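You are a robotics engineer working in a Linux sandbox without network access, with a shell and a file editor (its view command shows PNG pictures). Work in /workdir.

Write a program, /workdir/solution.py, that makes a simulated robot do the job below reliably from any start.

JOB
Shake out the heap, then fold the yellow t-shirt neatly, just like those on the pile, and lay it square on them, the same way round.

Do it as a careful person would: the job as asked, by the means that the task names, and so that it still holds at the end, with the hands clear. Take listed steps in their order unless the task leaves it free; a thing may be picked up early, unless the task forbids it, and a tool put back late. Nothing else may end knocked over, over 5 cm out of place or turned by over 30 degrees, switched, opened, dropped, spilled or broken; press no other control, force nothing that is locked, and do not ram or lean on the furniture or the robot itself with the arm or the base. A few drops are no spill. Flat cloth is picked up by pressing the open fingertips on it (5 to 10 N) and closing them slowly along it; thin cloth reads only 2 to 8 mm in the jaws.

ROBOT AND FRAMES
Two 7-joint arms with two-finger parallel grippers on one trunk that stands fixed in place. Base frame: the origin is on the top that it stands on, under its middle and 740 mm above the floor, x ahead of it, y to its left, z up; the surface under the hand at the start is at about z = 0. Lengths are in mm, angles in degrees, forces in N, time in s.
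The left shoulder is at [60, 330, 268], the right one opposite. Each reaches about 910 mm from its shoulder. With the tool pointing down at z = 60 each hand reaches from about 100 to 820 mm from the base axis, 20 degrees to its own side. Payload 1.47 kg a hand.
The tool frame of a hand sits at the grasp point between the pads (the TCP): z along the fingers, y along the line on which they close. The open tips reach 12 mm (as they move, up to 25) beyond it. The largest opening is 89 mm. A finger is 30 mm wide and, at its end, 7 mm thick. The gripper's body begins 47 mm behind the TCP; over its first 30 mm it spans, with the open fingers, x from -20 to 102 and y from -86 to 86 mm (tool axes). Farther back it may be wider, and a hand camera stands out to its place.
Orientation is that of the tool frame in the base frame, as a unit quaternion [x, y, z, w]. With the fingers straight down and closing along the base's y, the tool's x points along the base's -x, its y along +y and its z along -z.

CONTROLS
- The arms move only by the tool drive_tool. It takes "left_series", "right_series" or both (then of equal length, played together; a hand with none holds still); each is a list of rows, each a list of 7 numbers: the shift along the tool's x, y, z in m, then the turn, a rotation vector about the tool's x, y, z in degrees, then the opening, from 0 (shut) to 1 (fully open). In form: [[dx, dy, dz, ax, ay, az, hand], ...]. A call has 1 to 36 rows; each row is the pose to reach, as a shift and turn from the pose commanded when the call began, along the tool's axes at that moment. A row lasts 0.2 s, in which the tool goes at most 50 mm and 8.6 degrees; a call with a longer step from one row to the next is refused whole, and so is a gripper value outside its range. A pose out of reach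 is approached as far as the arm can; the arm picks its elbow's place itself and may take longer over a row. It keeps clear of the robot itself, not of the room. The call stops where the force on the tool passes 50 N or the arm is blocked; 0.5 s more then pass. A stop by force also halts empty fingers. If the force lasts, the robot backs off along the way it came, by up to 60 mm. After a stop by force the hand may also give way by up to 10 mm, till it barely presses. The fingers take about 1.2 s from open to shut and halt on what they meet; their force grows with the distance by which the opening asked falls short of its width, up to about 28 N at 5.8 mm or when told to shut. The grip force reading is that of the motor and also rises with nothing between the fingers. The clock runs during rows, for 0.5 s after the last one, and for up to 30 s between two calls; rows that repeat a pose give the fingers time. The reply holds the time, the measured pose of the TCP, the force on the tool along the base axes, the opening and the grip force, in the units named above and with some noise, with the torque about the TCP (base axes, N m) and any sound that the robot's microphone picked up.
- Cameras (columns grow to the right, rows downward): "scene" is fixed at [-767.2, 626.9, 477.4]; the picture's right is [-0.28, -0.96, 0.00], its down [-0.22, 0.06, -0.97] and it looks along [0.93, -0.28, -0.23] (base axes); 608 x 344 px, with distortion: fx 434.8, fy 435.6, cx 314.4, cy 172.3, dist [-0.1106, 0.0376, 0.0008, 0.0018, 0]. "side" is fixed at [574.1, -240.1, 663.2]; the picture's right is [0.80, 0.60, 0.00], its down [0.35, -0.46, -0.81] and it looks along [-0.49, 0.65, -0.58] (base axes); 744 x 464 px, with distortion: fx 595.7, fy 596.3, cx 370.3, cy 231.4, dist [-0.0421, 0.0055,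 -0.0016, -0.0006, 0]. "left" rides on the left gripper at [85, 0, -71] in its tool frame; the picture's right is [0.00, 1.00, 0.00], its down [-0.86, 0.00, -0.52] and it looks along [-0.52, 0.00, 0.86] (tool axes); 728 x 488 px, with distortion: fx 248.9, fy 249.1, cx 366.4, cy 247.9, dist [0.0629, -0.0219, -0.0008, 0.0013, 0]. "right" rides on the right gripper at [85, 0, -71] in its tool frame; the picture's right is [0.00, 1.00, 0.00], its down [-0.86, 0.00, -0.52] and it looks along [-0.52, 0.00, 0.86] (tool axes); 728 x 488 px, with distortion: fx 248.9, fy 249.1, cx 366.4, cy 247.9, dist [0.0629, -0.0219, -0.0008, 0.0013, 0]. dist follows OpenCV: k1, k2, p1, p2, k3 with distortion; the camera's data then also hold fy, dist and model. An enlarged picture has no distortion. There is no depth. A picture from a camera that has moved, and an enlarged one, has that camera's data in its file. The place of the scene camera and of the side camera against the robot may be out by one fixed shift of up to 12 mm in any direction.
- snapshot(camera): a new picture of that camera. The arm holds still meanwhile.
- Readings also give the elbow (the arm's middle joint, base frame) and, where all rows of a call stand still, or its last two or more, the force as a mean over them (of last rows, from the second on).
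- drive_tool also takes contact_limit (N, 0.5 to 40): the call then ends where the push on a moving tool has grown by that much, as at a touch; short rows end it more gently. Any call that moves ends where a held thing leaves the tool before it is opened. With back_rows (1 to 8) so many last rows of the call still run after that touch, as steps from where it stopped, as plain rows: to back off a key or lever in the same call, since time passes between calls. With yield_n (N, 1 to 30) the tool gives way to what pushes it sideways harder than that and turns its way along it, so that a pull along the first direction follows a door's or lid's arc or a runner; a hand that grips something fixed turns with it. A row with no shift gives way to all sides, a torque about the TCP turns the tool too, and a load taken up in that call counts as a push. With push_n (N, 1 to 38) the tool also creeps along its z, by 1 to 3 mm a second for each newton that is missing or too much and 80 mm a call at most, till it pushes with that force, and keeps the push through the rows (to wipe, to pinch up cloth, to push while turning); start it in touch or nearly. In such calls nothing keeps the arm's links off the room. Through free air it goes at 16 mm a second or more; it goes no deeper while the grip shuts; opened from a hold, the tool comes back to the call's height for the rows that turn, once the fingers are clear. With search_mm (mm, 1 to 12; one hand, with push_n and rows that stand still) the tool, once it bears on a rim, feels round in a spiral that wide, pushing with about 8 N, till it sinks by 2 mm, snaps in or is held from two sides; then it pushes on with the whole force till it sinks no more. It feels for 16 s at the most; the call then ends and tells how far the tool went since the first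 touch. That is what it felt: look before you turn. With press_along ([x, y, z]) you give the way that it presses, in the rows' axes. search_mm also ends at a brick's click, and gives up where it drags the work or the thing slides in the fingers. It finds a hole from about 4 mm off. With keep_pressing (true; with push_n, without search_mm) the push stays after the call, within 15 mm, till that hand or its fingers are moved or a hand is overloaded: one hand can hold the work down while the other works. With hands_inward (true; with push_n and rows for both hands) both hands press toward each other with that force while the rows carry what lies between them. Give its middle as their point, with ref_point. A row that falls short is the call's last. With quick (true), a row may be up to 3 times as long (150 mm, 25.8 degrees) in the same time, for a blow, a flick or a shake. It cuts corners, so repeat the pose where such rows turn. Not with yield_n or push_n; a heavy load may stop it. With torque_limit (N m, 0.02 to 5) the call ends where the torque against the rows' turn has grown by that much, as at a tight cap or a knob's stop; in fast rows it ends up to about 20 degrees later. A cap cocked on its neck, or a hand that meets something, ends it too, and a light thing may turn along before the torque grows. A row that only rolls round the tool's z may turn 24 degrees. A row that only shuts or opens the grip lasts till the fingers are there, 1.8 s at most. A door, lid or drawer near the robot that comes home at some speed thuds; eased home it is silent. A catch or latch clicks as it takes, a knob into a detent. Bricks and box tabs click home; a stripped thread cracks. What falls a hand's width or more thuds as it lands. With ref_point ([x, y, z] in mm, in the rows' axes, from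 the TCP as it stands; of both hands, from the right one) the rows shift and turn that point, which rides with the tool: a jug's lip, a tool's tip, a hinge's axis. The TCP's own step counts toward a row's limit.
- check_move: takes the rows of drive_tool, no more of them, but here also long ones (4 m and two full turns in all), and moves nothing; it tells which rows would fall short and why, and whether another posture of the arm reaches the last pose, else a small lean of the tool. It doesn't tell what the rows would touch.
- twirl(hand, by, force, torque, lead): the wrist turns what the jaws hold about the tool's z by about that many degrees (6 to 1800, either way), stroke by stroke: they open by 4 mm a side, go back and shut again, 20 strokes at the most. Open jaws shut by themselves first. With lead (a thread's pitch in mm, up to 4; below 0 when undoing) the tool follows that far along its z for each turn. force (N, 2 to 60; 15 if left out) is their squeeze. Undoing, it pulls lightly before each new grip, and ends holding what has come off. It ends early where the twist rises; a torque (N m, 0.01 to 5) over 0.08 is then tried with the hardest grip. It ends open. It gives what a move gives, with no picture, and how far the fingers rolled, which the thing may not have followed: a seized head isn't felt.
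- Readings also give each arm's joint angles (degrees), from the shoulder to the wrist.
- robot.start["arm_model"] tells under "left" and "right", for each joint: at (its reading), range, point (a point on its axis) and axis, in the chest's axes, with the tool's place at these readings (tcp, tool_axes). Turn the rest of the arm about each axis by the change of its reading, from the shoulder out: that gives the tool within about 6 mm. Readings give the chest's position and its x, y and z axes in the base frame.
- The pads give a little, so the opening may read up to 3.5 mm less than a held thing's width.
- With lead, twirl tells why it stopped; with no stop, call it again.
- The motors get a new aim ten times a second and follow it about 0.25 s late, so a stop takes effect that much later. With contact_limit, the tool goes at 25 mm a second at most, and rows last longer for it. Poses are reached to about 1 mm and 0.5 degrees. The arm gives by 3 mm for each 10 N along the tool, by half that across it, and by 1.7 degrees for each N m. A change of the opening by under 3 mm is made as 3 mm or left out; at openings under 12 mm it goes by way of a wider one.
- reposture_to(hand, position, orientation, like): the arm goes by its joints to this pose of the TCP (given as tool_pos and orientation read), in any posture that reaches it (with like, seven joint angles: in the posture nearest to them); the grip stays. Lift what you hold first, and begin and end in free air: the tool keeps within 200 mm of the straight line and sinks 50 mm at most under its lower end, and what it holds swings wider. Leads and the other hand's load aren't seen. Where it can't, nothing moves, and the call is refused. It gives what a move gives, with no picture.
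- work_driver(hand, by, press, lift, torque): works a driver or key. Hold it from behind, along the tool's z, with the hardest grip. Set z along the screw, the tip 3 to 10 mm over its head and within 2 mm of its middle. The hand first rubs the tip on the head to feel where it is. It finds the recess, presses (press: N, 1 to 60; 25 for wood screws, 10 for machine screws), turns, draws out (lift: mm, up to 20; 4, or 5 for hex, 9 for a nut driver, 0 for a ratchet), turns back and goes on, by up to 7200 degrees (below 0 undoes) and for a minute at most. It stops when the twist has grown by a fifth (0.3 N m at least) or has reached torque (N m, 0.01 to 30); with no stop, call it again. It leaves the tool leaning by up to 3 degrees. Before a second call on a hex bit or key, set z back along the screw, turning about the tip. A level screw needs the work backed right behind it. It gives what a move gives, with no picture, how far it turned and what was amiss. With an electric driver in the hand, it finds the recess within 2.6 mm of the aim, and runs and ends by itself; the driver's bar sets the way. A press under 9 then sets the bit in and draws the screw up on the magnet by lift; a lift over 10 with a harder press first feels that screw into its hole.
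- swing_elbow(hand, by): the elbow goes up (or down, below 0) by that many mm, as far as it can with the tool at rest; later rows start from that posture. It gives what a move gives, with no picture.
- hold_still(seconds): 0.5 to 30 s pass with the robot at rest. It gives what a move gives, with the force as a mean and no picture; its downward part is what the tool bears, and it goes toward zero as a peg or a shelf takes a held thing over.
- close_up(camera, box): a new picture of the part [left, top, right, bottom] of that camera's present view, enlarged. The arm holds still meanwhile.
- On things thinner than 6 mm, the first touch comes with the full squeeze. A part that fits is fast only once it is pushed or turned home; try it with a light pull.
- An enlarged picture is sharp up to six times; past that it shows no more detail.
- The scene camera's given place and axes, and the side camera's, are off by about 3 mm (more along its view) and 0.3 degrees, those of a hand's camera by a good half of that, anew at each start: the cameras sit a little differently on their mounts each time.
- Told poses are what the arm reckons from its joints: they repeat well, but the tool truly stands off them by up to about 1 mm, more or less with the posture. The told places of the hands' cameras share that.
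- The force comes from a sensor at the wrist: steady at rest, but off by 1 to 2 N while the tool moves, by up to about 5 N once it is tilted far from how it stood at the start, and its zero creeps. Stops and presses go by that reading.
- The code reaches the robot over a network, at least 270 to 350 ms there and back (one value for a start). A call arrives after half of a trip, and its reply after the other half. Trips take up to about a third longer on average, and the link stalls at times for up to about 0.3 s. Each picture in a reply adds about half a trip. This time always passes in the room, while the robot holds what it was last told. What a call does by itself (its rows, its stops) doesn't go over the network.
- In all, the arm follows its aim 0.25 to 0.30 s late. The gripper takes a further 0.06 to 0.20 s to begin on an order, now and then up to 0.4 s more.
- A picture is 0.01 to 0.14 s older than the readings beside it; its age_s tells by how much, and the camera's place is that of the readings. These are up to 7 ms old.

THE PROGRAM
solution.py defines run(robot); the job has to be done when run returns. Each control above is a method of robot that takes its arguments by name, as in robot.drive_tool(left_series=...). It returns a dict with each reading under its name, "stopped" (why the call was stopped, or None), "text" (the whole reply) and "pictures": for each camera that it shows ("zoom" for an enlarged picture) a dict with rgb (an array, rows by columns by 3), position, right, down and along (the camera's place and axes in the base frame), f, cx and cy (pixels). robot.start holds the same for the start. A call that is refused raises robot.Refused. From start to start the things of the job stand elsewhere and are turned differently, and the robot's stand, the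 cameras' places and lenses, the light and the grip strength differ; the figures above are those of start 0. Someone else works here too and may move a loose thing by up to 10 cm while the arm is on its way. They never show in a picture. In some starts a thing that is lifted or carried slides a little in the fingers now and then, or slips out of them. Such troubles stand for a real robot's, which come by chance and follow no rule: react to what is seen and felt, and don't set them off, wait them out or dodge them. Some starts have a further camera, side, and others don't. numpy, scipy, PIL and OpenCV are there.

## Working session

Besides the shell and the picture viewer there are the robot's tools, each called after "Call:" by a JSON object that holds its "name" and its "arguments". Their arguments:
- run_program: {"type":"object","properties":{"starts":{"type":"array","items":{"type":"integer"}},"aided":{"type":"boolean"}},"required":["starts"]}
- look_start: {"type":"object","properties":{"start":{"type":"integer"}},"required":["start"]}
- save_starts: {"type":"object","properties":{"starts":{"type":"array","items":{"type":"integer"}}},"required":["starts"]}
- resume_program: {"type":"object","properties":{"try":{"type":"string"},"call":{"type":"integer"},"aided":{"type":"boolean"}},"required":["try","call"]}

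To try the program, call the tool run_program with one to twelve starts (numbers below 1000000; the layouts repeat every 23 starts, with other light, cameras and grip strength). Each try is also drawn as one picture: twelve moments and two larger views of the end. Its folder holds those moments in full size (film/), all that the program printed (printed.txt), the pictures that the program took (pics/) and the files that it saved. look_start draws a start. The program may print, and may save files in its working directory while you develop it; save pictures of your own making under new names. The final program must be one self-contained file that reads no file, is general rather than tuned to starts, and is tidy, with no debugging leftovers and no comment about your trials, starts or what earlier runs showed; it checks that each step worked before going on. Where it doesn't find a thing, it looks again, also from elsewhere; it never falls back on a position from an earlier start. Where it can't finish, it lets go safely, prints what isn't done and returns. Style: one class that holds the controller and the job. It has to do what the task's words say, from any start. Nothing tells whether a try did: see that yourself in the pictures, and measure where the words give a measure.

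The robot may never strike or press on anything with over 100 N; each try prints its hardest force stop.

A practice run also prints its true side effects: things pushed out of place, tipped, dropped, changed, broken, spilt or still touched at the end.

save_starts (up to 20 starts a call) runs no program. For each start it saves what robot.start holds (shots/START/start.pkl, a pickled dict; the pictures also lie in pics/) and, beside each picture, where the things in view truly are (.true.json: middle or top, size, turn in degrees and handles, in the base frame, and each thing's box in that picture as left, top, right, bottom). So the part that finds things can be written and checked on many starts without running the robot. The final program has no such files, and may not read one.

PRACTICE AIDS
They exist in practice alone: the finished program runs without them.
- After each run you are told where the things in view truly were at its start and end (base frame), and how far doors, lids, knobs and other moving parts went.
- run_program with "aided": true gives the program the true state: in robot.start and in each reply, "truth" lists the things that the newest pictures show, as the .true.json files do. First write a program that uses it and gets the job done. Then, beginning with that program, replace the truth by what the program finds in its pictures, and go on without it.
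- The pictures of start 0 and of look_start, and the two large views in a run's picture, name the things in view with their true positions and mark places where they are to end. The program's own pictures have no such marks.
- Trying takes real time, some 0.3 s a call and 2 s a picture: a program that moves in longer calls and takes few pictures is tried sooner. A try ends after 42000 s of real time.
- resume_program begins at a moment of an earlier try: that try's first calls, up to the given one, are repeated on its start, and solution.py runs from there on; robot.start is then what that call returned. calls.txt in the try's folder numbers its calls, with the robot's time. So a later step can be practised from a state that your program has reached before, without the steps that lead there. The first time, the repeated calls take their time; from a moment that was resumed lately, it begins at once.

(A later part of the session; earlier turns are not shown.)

```bash
cd /workdir && sed -n 840,1240p src/core.py; cat src/dev.py src/t4.py mk.sh
```

```text
            slope=(shoulders.max() - 25) / 22,
            sleeves=(178 - min(sleeves.max(initial=0), -sleeves.min(initial=0))) / 28)
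        detail = cv2.GaussianBlur(self.shade, (0, 0), 2) - cv2.GaussianBlur(self.shade, (0, 0), 7)
        back = to_base(frame, list(itertools.product(range(70, 360, 3), range(-85, 86, 3))))
        self.note("flat", frame=frame, length=size, crease=100 * np.quantile(np.abs(self.sample(detail, back)), 0.985), **flaws)
        return frame, size, max(flaws.values())

    def note(self, what, **values):
        pass

    # ---------------------------------------------------------------- shaking out

    def pair_effort(self, pair):
        """How hard it is for both hands together to take a pair {hand: corner}."""
        if abs(wrap(bearing(pair[LEFT].point - pair[RIGHT].point) - 80)) > 105:
            return np.inf
        grips = self.ridge_grips(pair)
        poses = self.plan(grips, level=True)
        return max(self.choose_lean(hand, grips[hand], poses[OTHER[hand]], True)[1] for hand in HANDS)

    def choose_hem(self, stitching, corners, least):
        """The hem's corners {hand: corner} if they show, so that the shirt lands on its face if it can."""
        rated = [(*self.hem_odds(stitching, *ends), ends) for ends in itertools.permutations(corners, 2)]
        odds, face_up, ends = max(rated, key=lambda rating: rating[0], default=(-np.inf, False, None))
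        self.note("hem odds", odds=max(odds, -9), up=face_up)
        if odds < least:
            return None
        ends = ends if face_up else ends[::-1]
        pairs = dict(zip(HANDS, ends)), dict(zip(HANDS, ends[::-1]))
        return next((pair for pair in pairs if self.pair_effort(pair) < 110), None)

    def choose_pair(self, corners):
        """The two corners {hand: corner} best to hang the shirt from, if any."""
        held = [corner for corner in corners if corner.held]
        if len(self.last_held) == 1 and held:
            lowest = max(corners, key=lambda corner: length(corner.point - held[0].point))
            if length(lowest.point - held[0].point) > SHIRT_LENGTH:
                lowest.chance = max(lowest.chance, 0.35)
        best = 0.0, None
        for left, right in itertools.permutations(corners, 2):
            span = length(left.point - right.point)
            worse, better = sorted((left.chance, right.chance))
            if span < 200 or worse < 0.3 or left.held and right.held:
                continue
            pair = {LEFT: left, RIGHT: right}
            effort = self.pair_effort(pair)
            score = worse + better / 3 - (span > 400) / 4 - (effort / 90)**2
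            if score > best[0] and effort < 100:
                best = score, pair
        return best[1]

    def choose_corner(self, corners):
        """A corner in easy reach that hung free the last time, if there is one."""
        def worth(corner):
            effort = self.choose_lean(LEFT, self.single_grip(corner.grip), level=True)[1]
            away = min((length(corner.point - point) for point, _ in self.last_held), default=0)
            return corner.chance - corner.held + away / 1000 - (effort / 90)**2

        best = max(corners, key=worth, default=None)
        return best if best and worth(best) > -0.3 else None

    def shoulder_pair(self, frame):
        points = to_frame(frame, self.outline)[:, ::-1]
        grips = {hand: spot(frame, self.edge(points, [115 * side], -1)[0] + 22, 112 * side, 0)
                 for hand, side in SIDE.items()}
        return {hand: SimpleNamespace(point=grip[:2], grip=grip, chance=0.0) for hand, grip in grips.items()}

    def ridge_grips(self, pair):
        way = 80 + wrap(bearing(pair[LEFT].point - pair[RIGHT].point) - 80)
        cameras = way + np.array([0, -45, 45, -90, 90])
        return self.choose_grips({hand: (pair[hand].grip, cameras) for hand in HANDS})

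    def pinch_pair(self, pair):
        """Pinch two corners; return the cameras' headings for when the ridge lies across the site."""
        grips = self.ridge_grips(pair)
        self.pinch(grips, opening=36)
        turn = wrap(self.site[2] + 90 - bearing(pair[LEFT].point - pair[RIGHT].point))
        return {hand: min(grips[hand][2] + turn, self.site[2] + 90) for hand in HANDS}

    def single_grip(self, point):
        return self.choose_grips({LEFT: (point, (0, 30, -30, 60, -60, 90, -90))})[LEFT]

    def heap_middle(self):
        depths = cv2.distanceTransform(self.shirt.astype(np.uint8), cv2.DIST_L2, 5)[self.shirt]
        points = np.c_[self.pixels(self.shirt), 0 * depths]
        room = [box_gap(box, points) for box in self.obstacles + [self.pile]]
        room += [*(self.table_end - points[:, :2]).T]
        room += [4 * length(points[:, :2] - point) for point in self.missed]
        return points[(depths + np.minimum(np.min(room, axis=0), 90)).argmax()]

    def shake_heap(self, point):
        """Lift the shirt at a point, shake it and draw it out."""
        self.pinch({LEFT: self.single_grip(point)}, opening=50, heaped=True)
        self.move(self.lifted(300), {LEFT: (spot(self.site, 390, 25, 500), (0, 0), 0)})
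        self.shake()
        self.move({LEFT: (spot(self.site, 400, 25, 400),)}, {LEFT: (spot(self.site, 10, -60, 30),)})
        self.last_held = [(self.tip(LEFT)[:2], 0.0)]
        self.release()

    def shake_by_corner(self, corner):
        """Hang the shirt from one corner, shake it and draw it out at full length."""
        self.pinch({LEFT: self.single_grip(corner.grip)})
        self.move(self.lifted(200), {LEFT: (spot(self.site, -10, -150, 560), (0, 0), 0)})
        self.shake()
        self.move({LEFT: (spot(self.site, -30, -160, 510),)}, {LEFT: (spot(self.site, 90, -50, 410),)},
                  {LEFT: (spot(self.site, 415, 55, 20),)})
        self.last_held = [(self.tip(LEFT)[:2], max(0.85 * corner.chance, 0.32))]
        self.release({LEFT: heading(self.site[2])})

    def shake_by_pair(self, pair, most=440):
        """Hang the shirt from two corners, shake it and lay it down toward the robot."""
        cameras = self.pinch_pair(pair)
        span = min(length(self.tip(LEFT) - self.tip(RIGHT)), 400)

        def across(u, z, shift=0):
            sides = {LEFT: min(shift + span / 2, 155 + u / 4), RIGHT: shift - span / 2}
            return {hand: (spot(self.site, u, v, z), (0, 0), cameras[hand]) for hand, v in sides.items()}

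        self.move(self.lifted(200), across(320, 460, 20))
        span = self.stretch(most)
        self.shake()
        self.move(across(410, 450, 30), across(405, 410, 30), across(280, 285, 20),
                  across(np.interp(span, (240, 400), (20, 95)), 25), pace=40)
        trust = 0.85 if span > 230 else 0.3
        self.last_held = [(self.tip(hand)[:2], trust * pair[hand].chance) for hand in HANDS]
        self.release({hand: -heading(self.site[2]) for hand in HANDS})

    def shake_by_hem(self, pair):
        """Hang the shirt from the hem's corners, shake it and lay it flat on the site, collar first."""
        cameras = self.pinch_pair(pair)
        span = length(pair[LEFT].grip - pair[RIGHT].grip) - 4

        def across(u, z, lean=0):
            return {hand: (spot(self.site, u, SIDE[hand] * span / 2, z),
                           lean * heading(self.site[2]), cameras[hand]) for hand in HANDS}

        self.move(self.lifted(70), across(190, 310), across(100, 485, -10))
        if span < HEM_WIDTH - 56:
            span = self.stretch(HEM_WIDTH - 42)
        self.shake()
        self.move(across(-15, 425, -20), across(20, 370, -15), across(350, 62), pace=35)
        self.move(across(393, 10, 10), pace=20)
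        self.last_held = [(self.tip(hand)[:2], 0.7 * max(pair[hand].chance, 0.5)) for hand in HANDS]
        self.release({hand: heading(self.site[2]) for hand in HANDS})

    def pinch_side(self, frame, size, side):
        """Pinch the flat shirt at the hem and the sleeve of one side; return where, as (u, |v|)."""
        points = to_frame(frame, self.outline) * (1, side)
        grips = self.choose_grips({
            hand: (spot(frame, u, side * (self.edge(points, [u], 1)[0] - 15), 0), frame[2] + np.array(turns))
            for hand, u, turns in ((LEFT, size - 28, [0, 30]), (RIGHT, 92, [0, 15]))})
        self.pinch(grips, opening=36, slide={hand: -14 * side * heading(frame[2] + 90) for hand in HANDS})
        return {hand: to_frame(frame, self.tip(hand)[:2]) * (1, side) for hand in HANDS}

    def turn_over(self, frame, size):
        """Hang the flat shirt from its right side and lay it on its face."""
        holds = self.pinch_side(frame, size, -1)
        across = heading(self.site[2] + 90)

        def along(v, z, slope, lean=0):
            """The hem's corner at v and z; the sleeve farther out along cloth of that slope."""
            return {hand: (spot(self.site, u - 5, v + (out - holds[LEFT][1]) * heading(slope)[0],
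                                z + (out - holds[LEFT][1]) * heading(slope)[1]), lean * across, self.site[2])
                    for hand, (u, out) in holds.items()}

        self.move(along(-110, 90, 160), along(-50, 230, 110), along(-80, 430, 90))
        self.shake()
        self.move(along(-178, 350, 90), along(-150, 290, 80), along(30, 130, 40, -10), pace=35)
        self.move(along(holds[LEFT][1] + 4, 12, 0, -15), pace=25)
        self.last_held = [(self.tip(LEFT)[:2], 0.9)]
        self.release({hand: across for hand in HANDS})

    def shake_once(self, frame, size, flaw, done):
        """Shake the shirt in the way that suits how it lies after the shakes done; name that way."""
        if not self.last_held:
            self.shake_heap(self.heap_middle())
            return "heap"
        laid_out = flaw < (3 if done[-1] in ("hem", "side") else 1.2)
        if laid_out and flaw < 2.2 and self.shirt_print:
            self.turn_over(frame, size)
            return "side"
        stitching = self.find_stitching()
        corners = self.find_corners(stitching)
        self.note("corners", corners=corners, hem="", stitching=stitching)
        hem_failed = done[-1] == "hem" and (laid_out or done[-2] == "hem")
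        least_odds = 2 if laid_out or done[-1] == "hem" else -0.7
        if not hem_failed and (pair := self.choose_hem(stitching, corners, least_odds)):
            self.shake_by_hem(pair)
            return "hem"
        if laid_out:
            self.shake_by_pair(self.shoulder_pair(frame), most=0)
            return "shoulders"
        if pair := self.choose_pair(corners):
            self.shake_by_pair(pair)
        elif corner := self.choose_corner(corners):
            self.shake_by_corner(corner)
        else:
            self.shake_heap(self.heap_middle())
        return "corners"

    def spread(self):
        """Shake the shirt out until it lies flat on its face; return its frame and length."""
        done = [None, None]
        for _ in range(40):
            self.look()
            frame, size, flaw = self.measure_flat()
            leeway = (1 + 0.15 * done.count("shoulders")) * (1 if done[-1] == "hem" else 0.55)
            if flaw < leeway and not self.shirt_print:
                return frame, size
            try:
                done.append(self.shake_once(frame, size, flaw, done))
            except self.Setback as setback:
                done.append(None)
                self.recover(setback)
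        raise self.Setback("the shirt would not lie flat")

    # ---------------------------------------------------------------- folding

    def fold_side(self, frame, size, side, half):
        """Peel one side with its sleeve over, low, so that the fold rolls in to half a width."""
        holds = self.pinch_side(frame, size, side)
        outward = side * heading(frame[2] + 90)
        # The bend takes up cloth, and fingers set askew hold it further in.
        folds = {hand: half + bend + askew * (self.aim[hand][1] - frame[2])
                 for hand, bend, askew in ((LEFT, 1, 0.1), (RIGHT, -2, 0.3))}

        def peeled(part, z, lean):
            return {hand: (spot(frame, u, side * (v - 2 * part * (v - folds[hand])), z), lean * outward)
                    for hand, (u, v) in holds.items()}

        self.move(peeled(0.04, 26, 10), peeled(0.2, 42, 30), peeled(0.45, 48, 45), peeled(0.7, 45, 50),
                  peeled(0.92, 34, 50), peeled(1, 18, 45), pace=20)
        self.release({hand: -outward for hand in HANDS})

    def check_side(self, frame, size, side, half):
        self.look()
        edge = side * self.edge(to_frame(frame, self.outline), np.linspace(60, size - 25, 14), side)
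        self.note("edges", side=side, edge=edge)
        if np.abs(edge - half).max() > 22:
            raise self.Setback("a side did not fold in straight")

    def measure_strip(self, frame):
        """Frame (collar to hem) and length of the shirt with its sides turned in."""
        points = to_frame(frame, self.outline)
        low, high = points[:, 0].min(), points[:, 0].max()
        stations = np.linspace(low + 50, high - 25, 12)
        left, right = (self.edge(points, stations, side) for side in (1, -1))
        self.note("strip", low=low, high=high, left=left, right=right)
        slope, offset = np.polyfit(stations, (left + right) / 2, 1)
        origin = to_base(frame, (low, offset + slope * low))
        return np.append(origin, frame[2] + bearing((1, slope))), high - low

    def fold_in_half(self, frame, top):
        """Lift the collar end with both flaps and lay it over the hem, so that the top layer is that long."""
        points = to_frame(frame, self.outline)
        ahead = heading(frame[2])
        inward = {hand: -side * heading(frame[2] + 90) for hand, side in SIDE.items()}
        wishes = {}
        for hand, side in SIDE.items():
            u, v = points[(side * points[:, 1] - 0.9 * points[:, 0]).argmax()]
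            wishes[hand] = (spot(frame, u + 9, side * max(side * v - 12, 66), 0),
                            frame[2] + side * np.array([70, 55]), 7 * inward[hand])
        self.pinch(self.choose_grips(wishes), opening=46, slide={hand: 21 * ahead for hand in HANDS})
        holds = {hand: to_frame(frame, self.tip(hand)[:2]) for hand in HANDS}

        def across(collar, z, lean, way):
            return {hand: (spot(frame, collar + way * u, v, z), 7 * inward[hand] - lean * ahead)
                    for hand, (u, v) in holds.items()}

        self.move(across(-10, 60, 5, 1), across(-28, 140, 10, 1), across(-38, 200, 10, 1), pace=30)
        collar = 2 * top + 36 - HEM_DRAG
        self.move(across(collar - 160, 180, 20, -1), across(collar - 102, 148, 27, -1),
                  across(collar - 46, 94, 33, -1), across(collar - 14, 50, 40, -1), pace=30)
        self.move(across(collar - 5, 24, 42, -1), pace=12)
        self.release({hand: ahead for hand in HANDS})

    def fold(self, frame, size):
        """Turn both sides in, flatten the sleeves and fold the strip in half."""
        top, width = 2 * self.pile[1] + (10, -2)
        for side in (-1, 1):
            self.fold_side(frame, size, side, width / 2)
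< truncated lines 282-292 >
...rame, half = self.rectangle(outline, way)
        for _ in range(3):
            points = to_frame(frame, outline)
            along, across = np.linspace(-0.75, 0.55, 12) * half[0], np.linspace(-0.6, 0.6, 9) * half[1]
            left, right = (self.edge(points, along, side) for side in (1, -1))
            near = self.edge(points[:, ::-1], across, -1)
            tilt = (np.polyfit(along, left + right, 1)[0] - np.polyfit(across, near, 1)[0]) / 3
            low = np.array([np.median(near), np.median(right)])
            high = np.array([points[:, 0].max(), np.median(left)])
            frame = np.append(to_base(frame, (low + high) / 2), frame[2] + bearing((1, tilt)))
            half = (high - low) / 2
        return frame, half, (np.abs(to_frame(frame, outline)) - half).max()

    def measure_package(self, leeway):
        """Frame (fold to collar) and half sizes of the folded shirt, and its print in that frame."""
        picture = self.look(height=12)
        mark = self.print_near(picture, 22, self.outline.mean(axis=0), 80)
        if mark is None:
            raise self.Setback("the folded shirt does not show its print")
        frame, half, jut = self.square_up(self.outline, mark[2])
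        mark = np.append(to_frame(frame, mark[:2]), wrap(mark[2] - frame[2]))
        misfit = 2 * (half - self.pile[1]) - (7, 2)
        flaws = dict(length=abs(misfit[0]) / 20, width=abs(misfit[1]) / 20, jut=jut / 15,
                     fill=(1 - self.shirt.sum() / (4 * half.prod())) / 0.13,
                     middle=abs(mark[1]) / 18, turn=abs(mark[2]) / 11)
        self.note("package", frame=frame, size=2 * half, mark=mark, **flaws)
        if max(flaws.values()) > leeway:
            raise self.Setback("the shirt is not folded like those on the pile")
        return frame, half, mark

    def stack(self, frame, half):
        """Carry the folded shirt by its sides, near the fold, and lay it on the pile, collar first."""
        self.follow_pile(self.photograph_pile(self.pile[0]), least=4)
        pile, _, height = self.pile
        pile = np.append(to_base(pile, (9, -1)), pile[2])
        station = 78 - half[0]
        points = to_frame(frame, self.outline)
        edges = {hand: abs(self.edge(points, [station], SIDE[hand])[0]) for hand in HANDS}
        inward = {hand: -SIDE[hand] * heading(frame[2] + 90) for hand in HANDS}
        grips = self.choose_grips({hand: (spot(frame, station, side * (edges[hand] - 4), 0),
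                                          frame[2] - side * np.array([0, 20]), 15 * inward[hand])
                                   for hand, side in SIDE.items()})
        self.pinch(grips, opening=48, slide={hand: 20 * inward[hand] for hand in HANDS})
        holds = {hand: to_frame(frame, self.tip(hand)[:2]) for hand in HANDS}
        turns = {hand: self.aim[hand][1] - frame[2] for hand in HANDS}

        def over(place, ahead, z, slack=0):
            return {hand: (spot(place, u + ahead, v - SIDE[hand] * slack, z),
                           -15 * SIDE[hand] * heading(place[2] + 90), place[2] + turns[hand])
                    for hand, (u, v) in holds.items()}

        self.move(over(frame, 5, 70, 1), over(frame, 20, height + 150, 2), pace=25)
        self.on_pile = True
        self.move(over(pile, 75, height + 150, 2), pace=30)
        self.move(over(pile, 75, height + 115, 2), over(pile, 40, height + 75, 1),
                  over(pile, 0, height + 42), over(pile, -22, height + 26), pace=15)
        self.move(over(pile, 0, height + 20, -2), pace=10)
        self.release({hand: SIDE[hand] * heading(pile[2] + 90) for hand in HANDS}, opening=32)
        self.pat(pile, [(u, v) for v, way in ((-55, 1), (0, -1), (55, 1))
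                        for u in (36, -4, -44, -94)[::way]], height)

    def check_stack(self, mark):
        """See that the shirt's print lies where it belongs and that nothing juts over the pile."""
        pile, half, height = self.pile
        picture = self.photograph_pile(pile)
        seen = self.print_near(picture, height + 28, pile, 80)
        blobs = self.blobs(self.cloth_mask(self.top_view(picture, height + 18)), 20000)
        if seen is None or not blobs:
            raise self.Setback("the shirt does not lie face up on the pile")
        points = to_frame(pile, blobs[0])
        jut = np.r_[points.max(axis=0) - half, -points.min(axis=0) - half] - 5
        shift, turn = to_frame(pile, seen[:2]) - mark[:2], wrap(seen[2] - pile[2] - mark[2])
        self.note("placed", jut=jut, shift=shift, turn=turn)
        if jut.max() > 22 or length(shift) > 20 or abs(turn) > 10:
            raise self.Setback("the shirt does not lie square on the pile")

    # ---------------------------------------------------------------- the job

    def take_back(self):
        """Lift a shirt that went on the pile badly off it again."""
        pile, _, height = self.pile
        if not self.find_shirt(self.photograph(pile[0] + 60, pile[1] - 150), 4):
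            self.shake_heap(spot(pile, 0, 0, height))
        self.on_pile = False

    def attempt(self, leeway):
        if self.on_pile:
            self.take_back()
        self.fold(*self.spread())
        frame, half, mark = self.measure_package(leeway)
        self.stack(frame, half)
        self.check_stack(mark)

    def run(self):
        try:
            self.survey()
            for leeway in np.linspace(1, 1.5, 6):
                try:
                    self.attempt(leeway)
                    print("The shirt lies folded on the pile.")
                    return
                except self.Setback as setback:
                    self.recover(setback)
            print("Not done: the shirt does not lie neatly folded on the pile.")
        except self.Setback as setback:
            print(f"Not done, the shirt is not on the pile: {setback}.")


def run(robot):
    ShirtFolder(robot).run()


# ------------------------------------------------------------------ development wrapper
import time, os, traceback, pickle
def fmt(v):
    if isinstance(v,(tuple,list)) and any(isinstance(a,np.ndarray) for a in v): return '('+' '.join(fmt(a) for a in v)+')'
    if isinstance(v,dict): return '{'+' '.join(f'{k[0] if k in HANDS else k}:{fmt(a)}' for k,a in v.items())+'}'
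    try:
        a=np.array(v,float); return str(np.round(a).astype(int).tolist()).replace(' ','') if a.ndim else f'{float(a):.1f}'
    except Exception: return str(v)
class Dev(ShirtFolder):
    def __init__(s,robot):
        s.t0=time.time(); s.n=0; s.k=0; s.f=open('log.txt','w'); s.im=None; super().__init__(robot)
    def out(s,t): s.f.write(f"[{s.n} {s.state['time_s']:.0f}s r{time.time()-s.t0:.0f}] {t}\n"); s.f.flush()
    def note(s,what,**v):
        if what=='corners':
            if s.im is not None:
                P=lambda p:tuple(np.round(np.asarray(p[:2])-MAP_CORNER).astype(int).tolist())
                for q in s.outline[v['stitching']>0.04]: cv2.circle(s.im,P(q),2,(255,0,255),-1)
                for c in v['corners']: cv2.circle(s.im,P(c.point),int(2+16*c.chance),(0,0,0) if c.held else (255,255,255),2)
                s.flush()
            return s.out('# corners '+' '.join(f"{fmt(c.point)}{c.chance:.2f}{'*'*c.held}" for c in v['corners'] if c.chance>.1)+f" hem={v['hem']}")
        s.out('# '+what+' '+' '.join(f'{k}={fmt(a)}' for k,a in v.items()))
    def call(s,control,**a):
        s.n+=1
        try: r=super().call(control,**a)
        except s.Setback as e: s.show(control+' !! '+str(e)); raise
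        if control not in('close_up','snapshot'):
            extra=' '.join(k for k in a if k in('quick','push_n','contact_limit'))
            txt=' | '.join(l[:160] for l in r['text'].split('\n') if 'reach' in l[:150] or 'sound' in l[:30] or 'heard' in l[:60])
            s.show(control[:5]+' '+extra+' '+(r.get('stopped') or '')[:90]+txt)
        return r
    def show(s,t):
        st=s.state
        s.out('  '+' '.join(f"{h[0]}{fmt(s.tip(h))}t{np.degrees(np.arccos(min(1,-s.pose(h)[1].apply([0,0,1])[2]))):.0f} F{length(st[h+'_contact_force']):.0f} w{s.width(h)}" for h in HANDS)+' '+' '.join(fmt(st[h+'_joint angles']) for h in HANDS)+' '+t)
    def truth(s):
        t=s.state.get('truth'); t=t.get('things',[]) if isinstance(t,dict) else t or []
        for x in t:
            if x['name']=='yellow t-shirt' and s.im is not None:
                for c,col in zip(x['own_corners']+[x['neck']],[(0,0,255)]*2+[(255,0,0)]*2+[(0,160,0)]): cv2.drawMarker(s.im,tuple(np.round(np.array(c[:2])-MAP_CORNER).astype(int).tolist()),col,1,10,2)
                s.flush()
            if x['name']=='yellow t-shirt': s.note('truth',own=x['own_corners'],neck=x['neck'],open=str(x['lies_open']),top=x['top_z'])
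            if x['name'].startswith('folded') and x['centre'][2]>20: s.note('truepile',c=x['centre'],yaw=x['yaw']+90)
    def photograph(s,*a,**k):
        p=super().photograph(*a,**k); s.last=p; return p
    def draw(s,tag,height=4,outline=True):
        s.flush(); v=s.top_view(s.last,height); s.im=np.ascontiguousarray(np.clip(v*170,0,255).astype(np.uint8)[:,:,::-1]); s.k+=1; s.tag=f'v{s.k:02d}_{tag}'
        P=lambda p:np.round(np.asarray(p)-MAP_CORNER).astype(np.int32)
        for fr,half,h in s.obstacles+([s.pile] if s.pile else []): cv2.polylines(s.im,[P(to_base(fr,half*[(1,1),(1,-1),(-1,-1),(-1,1)]))],True,(255,0,0),1)
        if s.site is not None: cv2.polylines(s.im,[P(to_base(s.site,[(0,55),(40,140),(415,157),(415,-157),(40,-140),(0,-55)]))],True,(255,255,0),1)
        s.flush()
    def flush(s):
        if s.im is None: return
        y=int(s.table_end[1]) if np.isfinite(s.table_end[1]) else 730
        if 'end' in s.tag: y+=70
        im=np.ascontiguousarray(s.im[max(y-780+400,0):y+350,100:730].transpose(1,0,2)[::-1,::-1]); cv2.imwrite(s.tag+'.jpg',im,[1,92])
    def look(s,*a,**k):
        p=super().look(*a,**k); s.draw('look',*a,**k); s.note('look '+s.tag,area=s.shirt.sum()/1000,print=s.shirt_print); s.truth()
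        pickle.dump({k:v for k,v in p.items() if k!='balanced'}|{'pile':s.pile,'site':s.site,'obst':s.obstacles,'end':s.table_end,'pp':s.pile_print,'held':s.last_held},open(s.tag+'.pkl','wb')); return p
    def pinch(s,grips,*a,**k):
        s.note('pinch',g=grips)
        if s.im is not None:
            for h,g in grips.items():
                c=g[0][:2]-MAP_CORNER; d=heading(g[2]+90)*k.get('opening',40)/2
                cv2.line(s.im,tuple(np.round(c-d).astype(int).tolist()),tuple(np.round(c+d).astype(int).tolist()),(0,200,0) if h==LEFT else (255,0,255),3)
            s.flush()
        return super().pinch(grips,*a,**k)
    def recover(s,e): s.note('setback '+str(e)); return super().recover(e)
    def survey(s):
        super().survey(); s.note('survey',end=s.table_end,pile=s.pile,mark=s.pile_print,site=s.site,obst=' '.join(fmt(o) for o in s.obstacles)); s.truth(); s.draw('pile',s.pile[2])
def _wrap(name):
    def f(s,*a,**k):
        s.note('>> '+name); return getattr(ShirtFolder,name)(s,*a,**k)
    setattr(Dev,name,f)
for _n in dir(ShirtFolder):
    if _n!='shake_once' and _n.startswith(('pat','back_off','take_back','shake_','turn_','fold_','set_','stack','carry','mend')): _wrap(_n)
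def variant(tag):
    for k in range(50):
        try: os.mkdir(f'/workdir/exp/claims/{tag}_{k}'); return k
        except FileExistsError: pass
def script(d): d.run()
def run(robot):
    d=Dev(robot)
    try: script(d)
    except Exception: d.out(traceback.format_exc()); print(traceback.format_exc().strip().split('\n')[-1][-80:])
    d.out('end')
def load(d,path):
    p=pickle.load(open('/workdir/runs/'+path+'_look.pkl','rb')); d.pile,d.site,d.obstacles,d.table_end,d.pile_print,d.last_held=p['pile'],p['site'],p['obst'],p['end'],p['pp'],p['held']
def filming(d,cams=('left','scene'),split=True,size=170):
    """take pictures after every drive call (and every stop of a move)"""
    call,move=d.call,d.move; d.shots=0; d.film=True
    def shoot():
        d.shots+=1; c=(d.tip(RIGHT)+d.tip(LEFT))/2 if d.focus is None else d.focus; ims=[]
        for cam in cams:
            if cam in HANDS: p=call('close_up',camera=cam,box=[114,60,614,394])['pictures']['zoom']
            else:
                q=d.robot.start['pictures'].get(cam) if not hasattr(d,'cams') else d.cams.get(cam)
                if q is None: d.cams=getattr(d,'cams',{}); q=d.cams[cam]=call('snapshot',camera=cam)['pictures'][cam]
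                r=np.array([q['right'],q['down'],q['along']])@(np.array(c)-q['position']); x,y=q['cx']+q['f']*r[0]/r[2],q['cy']+q['f']*r[1]/r[2]; h=q['f']*size/r[2]; H,W=q['rgb'].shape[:2]
                x=np.clip(x,1.5*h,W-1.5*h); y=np.clip(y,h,H-h)
                p=call('close_up',camera=cam,box=[int(max(x-1.5*h,0)),int(max(y-h,0)),int(min(x+1.5*h,W)),int(min(y+h,H))])['pictures']['zoom']
            ims.append(cv2.resize(p['rgb'][:,:,::-1],(390,260),interpolation=cv2.INTER_AREA))
        im=np.ascontiguousarray(np.vstack(ims)); cv2.putText(im,str(d.shots),(3,16),0,0.6,(0,0,255),2); cv2.imwrite(f'f{d.shots:02d}.jpg',im); d.note(f'shot {d.shots}')
    def call2(control,**a):
        r=call(control,**a)
        if control=='drive_tool' and d.film and min(d.tip(h)[2] for h in HANDS)<getattr(d,"zfilm",400) and (d.held or d.washeld): shoot()
        d.washeld=3 if d.held else max(d.washeld-1,0)
        return r
    def move2(*stops,**k):
        if split and d.film and d.held:
            for s in stops: r=move(s,**k)
            return r
        return move(*stops,**k)
    d.call,d.move,d.washeld,d.focus=call2,move2,0,None
def side_view(d,c,name,size=170):
    d.park(RIGHT); d.shots=getattr(d,'shots',0)+1
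    d.cams=getattr(d,'cams',{}); q=d.cams.get('scene')
    if q is None: q=d.cams['scene']=d.call('snapshot',camera='scene')['pictures']['scene']
    r=np.array([q['right'],q['down'],q['along']])@(np.array(c)-q['position']); x,y=q['cx']+q['f']*r[0]/r[2],q['cy']+q['f']*r[1]/r[2]; h=q['f']*size/r[2]/1.5; H,W=q['rgb'].shape[:2]
    x=np.clip(x,1.5*h,W-1.5*h); y=np.clip(y,h,H-h)
    p=d.call('close_up',camera='scene',box=[int(max(x-1.5*h,0)),int(max(y-h,0)),int(min(x+1.5*h,W)),int(min(y+h,H))])['pictures']['zoom']
    im=np.ascontiguousarray(cv2.resize(p['rgb'][:,:,::-1],(390,260),interpolation=cv2.INTER_AREA)); cv2.putText(im,name,(3,16),0,0.6,(0,0,255),2); cv2.imwrite(f'f{d.shots:02d}.jpg',im)
CAP=8800
def script(d):
    once,package,check=d.shake_once,d.measure_package,d.check_stack
    def once2(*a):
        if time.time()-d.t0>CAP: raise KeyError('cap')
        return once(*a)
    def package2(*a):
        try: return package(*a)
        finally: side_view(d,[*d.outline.mean(0),20],'package')
    def check2(*a):
        try: return check(*a)
        finally: d.draw('end',d.pile[2]+18,False); d.truth(); side_view(d,[*d.pile[0][:2],40],'pile')
    d.shake_once,d.measure_package,d.check_stack=once2,package2,check2
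    d.run()
#!/bin/sh
cd /workdir; cat src/core.py src/dev.py $1 > solution.py; python3 -c "import ast;ast.parse(open('solution.py').read())"
```

```bash
cd /workdir && sed -n 1118,1135p src/core.py; cat tools/fake.py; cat tools/chain.py; cat tools/ed.py
```

```text
        top, width = 2 * self.pile[1] + (10, -2)
        for side in (-1, 1):
            self.fold_side(frame, size, side, width / 2)
            self.check_side(frame, size, side, width / 2)
        strip, size = self.measure_strip(frame)
        self.pat(strip, [(u, v) for v, way in ((-55, 1), (0, -1), (55, 1)) for u in (165, 130, 95)[::way]]
                 + [(size - 30, v) for v in (50, -50)])
        self.fold_in_half(strip, top)

    # ---------------------------------------------------------------- stacking

    def square_up(self, outline, way):
        """Frame and half sizes of a folded shirt by the run of its sides, and how far anything juts."""
        frame, half = self.rectangle(outline, way)
        for _ in range(3):
            points = to_frame(frame, outline)
            along, across = np.linspace(-0.75, 0.55, 12) * half[0], np.linspace(-0.6, 0.6, 9) * half[1]
            left, right = (self.edge(points, along, side) for side in (1, -1))
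import sys,time; sys.path.insert(0,'/workdir/tools')
from off import *
from layouts import things
class Fake(Dummy):
    def __init__(s,n):
        super().__init__(n); s.st={k:v for k,v in s.start.items() if k!='pictures'}; s.time=0
    def reposture_to(s,hand,position,orientation,like):
        s.st=dict(s.st); s.st[hand+'_tool_pos']=position; s.st[hand+'_orientation']=orientation; s.st['stopped']=None; s.hook('repo',like); return s.st
    def hold_still(s,seconds): return s.st
    def swing_elbow(s,**k): return s.st
    def drive_tool(s,quick=False,**k):
        s.st=dict(s.st); s.st['stopped']=None
        st0=dict(s.st); n=len(k.get('left_series',k.get('right_series'))); assert n<=36
        for i in range(n):
            for h in HANDS:
                if h+'_series' not in k: continue
                row=np.array(k[h+'_series'][i]); prev=np.array(k[h+'_series'][i-1]) if i else np.zeros(7); m=3 if quick else 1
                assert length(row[:3]-prev[:3])<=0.05*m and np.degrees((Rotation.from_rotvec(prev[3:6],degrees=True).inv()*Rotation.from_rotvec(row[3:6],degrees=True)).magnitude())<=8.6*m
                r=Rotation.from_quat(st0[h+'_orientation'])
                s.st[h+'_tool_pos']=(st0[h+'_tool_pos']+r.apply(row[:3]*1000)).tolist(); s.st[h+'_orientation']=(r*Rotation.from_rotvec(row[3:6],degrees=True)).as_quat().tolist(); s.st[h+'_gripper_width']=max(4,row[6]*89)
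            s.time+=0.2; s.hook('push' if 'push_n' in k else 'row',None)
        s.time+=0.9
        return s.st
FLAT=[(0,52),(14,0),(0,-52),(35,-135),(70,-185),(160,-178),(150,-146),(415,-157),(415,157),(150,146),(160,178),(70,185),(35,135)]
def dense(P):
    P=np.array(P,float); return np.concatenate([np.linspace(a,b,int(length(a-b))+2) for a,b in zip(P,np.roll(P,-1,0))])
def setup(n):
    r=Fake(n); f=ShirtFolder(r); t=things(n); p=t['folded yellow t-shirt top']; fy=t['label feeder']['centre'][1]
    f.table_end=np.array([715,fy+642.]); f.pile=(np.array([*p['centre'][:2],p['yaw']+90]),np.array([108,90.]),36); f.pile_print=f.pile[0]
    f.obstacles=[(np.array([526,fy-20,0.]),np.array([60,80.]),78),(np.array([498,fy-20,0.]),np.array([60,58.]),78),(np.array([327,fy-260,0.]),np.array([97,170.]),8)]
    f.site=f.choose_site(); f.follow_pile=lambda *a,**k:None; f.find_dragged_hem=lambda fr:250
    def photo(x,y,box=None):
        f.park(RIGHT); f.travel({LEFT:f.goal(LEFT,(x-62,y,380),(12,0),0)})
    f.photograph=photo
    return r,f,t
def shape(f,P,frame=None):
    f.outline=np.round(to_base(f.site if frame is None else frame,dense(P))).astype(np.int32); f.shirt=f.paint(f.outline)
def trial(n,only=None,verbose=False):
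    r,f,t=setup(n); rec=[]
    def hook(kind,like):
        f.state=r.st; S={h:f.spheres(h,*f.pose(h)) for h in HANDS}; row={'kind':kind}
        for h in HANDS:
            c,reach=S[h]; tip,rot=f.pose(h); z=rot.apply([0,0,1]); q=f.posture(h,tip,rot)
            own=(length(c[0,FINGERS:HAND_PARTS,None]-c[0,None,-4:])-RADII[-4:]-RADII[FINGERS:HAND_PARTS,None]).min()
            row[h]=dict(tip=tip,lean=np.degrees(np.arccos(min(1,-z[2]))),to=bearing(z),side=np.degrees(np.arcsin(abs(rot.apply([0,1,0])[2]))),room=f.room_gaps(c)[0,FINGERS:HAND_PARTS].min(),elbow=f.room_gaps(c)[0,ELBOW],own=own,reach=reach[0],j6=q[5],j7=abs(q[6]))
        row['apart']=(length(S[LEFT][0][0][:,None]-S[RIGHT][0][0])-RADII-RADII[:,None]).min(); rec.append(row)
    r.hook=hook; print(n,'site',fmt(f.site),'pile',fmt(f.pile[0]))
    hem=lambda u,w:{h:to_base(f.site,(u,SIDE[h]*w)) for h in HANDS}
    c=np.array([*t['yellow t-shirt']['centre'][:2],0]); strip=[(0,52),(14,0),(0,-52),(20,-90),(415,-90),(415,90),(20,90)]
    pk=np.append(to_base(f.site,(230,0)),f.site[2])
    from types import SimpleNamespace as NS
    def pair(a,b):
        a,b=to_base(f.site,a),to_base(f.site,b); d=(a-b)/length(a-b)
        return {LEFT:NS(point=a,grip=np.append(a-20*d,0),chance=1),RIGHT:NS(point=b,grip=np.append(b+20*d,0),chance=1)}
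    acts=[('heap',[(90,90),(-90,90),(-90,-90),(90,-90)],c,lambda:f.shake_heap(f.heap_middle())),('tip',FLAT,None,lambda:f.shake_by_corner(pair((380,20),(0,0))[LEFT])),('diag',FLAT,None,lambda:f.shake_by_pair(pair((440,55),(-20,-60)))),
     ('slv',FLAT,None,lambda:f.shake_by_pair(pair((10,170),(300,-20)))),('hemL',FLAT,None,lambda:f.shake_by_hem(pair((320,160),(10,160)))),('hemR',FLAT,None,lambda:f.shake_by_hem(pair((320,-160),(10,-160)))),('hemN',FLAT,None,lambda:f.shake_by_hem(pair((0,157),(0,-157)))),('hem',FLAT,None,lambda:f.shake_by_hem(pair((415,157),(415,-157)))),('turn',FLAT,None,lambda:f.turn_over(f.site,415)),
     ('right',FLAT,None,lambda:f.fold_side(f.site,425,-1,91)),('left',FLAT,None,lambda:f.fold_side(f.site,425,1,91)),('half',strip,None,lambda:f.fold_in_half(f.site,229)),
     ('stack',[(112,94),(112,-94),(-112,-94),(-112,94)],pk,lambda:f.stack(pk,np.array([112,94.])))]
    for name,P,fr,act in acts:
        if only and name not in only: continue
        f.photograph(485,f.site[1]+40); rec.clear(); shape(f,P,fr); t0=time.time(); T=r.time; err=''
        try: act()
        except f.Setback as e: err='!!'+str(e); f.held.clear()
        if not rec: print(name,err); continue
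        push=[x for x in rec if x['kind']=='push']
        print(f' {name:5} {r.time-T:2.0f}s cpu{time.time()-t0:.1f} apart{min(x["apart"] for x in rec):4.0f} '+' | '.join(f"room{min(x[h]['room'] for x in rec):4.0f} el{min(x[h]['elbow'] for x in rec):4.0f} reach{min(x[h]['reach'] for x in rec):4.0f}-{max(x[h]['reach'] for x in rec):3.0f} lean{max(x[h]['lean'] for x in rec):3.0f} j6{min(x[h]['j6'] for x in rec):4.0f} j7{max(x[h]['j7'] for x in rec):4.0f} p{push[0][h]['lean'] if push else -1:3.0f}/{push[0][h]['side'] if push else -1:2.0f}" for h in HANDS),err)
        if verbose:
            for x in rec: print('    ',x['kind'],round(x['apart']),*(f"{fmt(x[h]['tip'])} {x[h]['lean']:.0f}>{x[h]['to']:.0f} room{x[h]['room']:.0f} el{x[h]['elbow']:.0f} re{x[h]['reach']:.0f} j6 {x[h]['j6']:.0f}" for h in HANDS))
if __name__=='__main__':
    ns=[int(a) for a in sys.argv[1].split(',')]
    for n in ns:
        if len(sys.argv)>2 and sys.argv[2]=='site': r,f,t=setup(n); print(n,fmt(f.site),fmt(f.pile[0]),end=' ; ')
        else: trial(n,sys.argv[2].split(',') if len(sys.argv)>2 and sys.argv[2]!='all' else None,len(sys.argv)>3)
import sys; sys.path.insert(0,"/workdir/tools")
from replay import *
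g=ShirtFolder.guard; ref=[]
def guard(s,rows):
    try: g(s,rows)
    except s.Setback as e: ref.append(str(e)+str([fmt(r[0]) for r in rows[-1].values()]))
ShirtFolder.guard=guard
what=sys.argv[1].split(',')
for s in strips():
    if len(sys.argv)>2 and not any(a in s for a in sys.argv[2].split(',')): continue
    d,v=s.split('/'); k=int(v[1:])
    for name in what:
        j={'turn':k-2,'right':k-2,'left':k-2,'half':k,'stack':k+1}[name]
        if not glob.glob(f'/workdir/runs/{d}/v{j:02d}_look.pkl'): continue
        f,rec=situation(f'{d}/v{j:02d}'); ref.clear(); cams=[]
        pinch=f.pinch; f.pinch=lambda grips,**k:(cams.extend(g[2]-f.site[2] for g in grips.values()),pinch(grips,**k))
        if name=='half': f.fold_in_half(f.measure_strip(f.site)[0],229)
        elif name=='stack':
            f.pat=lambda *a:None; f.stack(*f.square_up(f.outline,f.site[2])[:2])
        elif name=='turn': f.turn_over(*f.measure_flat()[:2])
        else: f.fold_side(*f.measure_flat()[:2],-1 if name=='right' else 1,91)
        print(d[1:3],d[9:].rjust(2),int(f.table_end[1]),name,fmt(cams),brief(rec),*ref)
        if len(sys.argv)>3: show(rec)
import re
def edit(pairs,path='/workdir/src/core.py'):
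    s=open(path).read()
    for a,b in pairs:
        assert s.count(a)==1,(s.count(a),a)
        s=s.replace(a,b)
    open(path,'w').write(s)
def method(name,text,path='/workdir/src/core.py',after=None):
    s=open(path).read()
    pat=lambda n: re.search(r'^(    @staticmethod\n)?    def '+n+r'\(.*?(?=^    def |^    @static|^    # -----|^\S)',s,re.S|re.M)
    m=pat(name); text=text.strip('\n')+'\n\n' if text.strip() else ''
    if m:
        if s[m.end()]!=' ': text+='\n'
        s=s[:m.start()]+text+s[m.end():]
    else: m=pat(after); s=s[:m.end()]+text+s[m.end():]
    open(path,'w').write(s)
```

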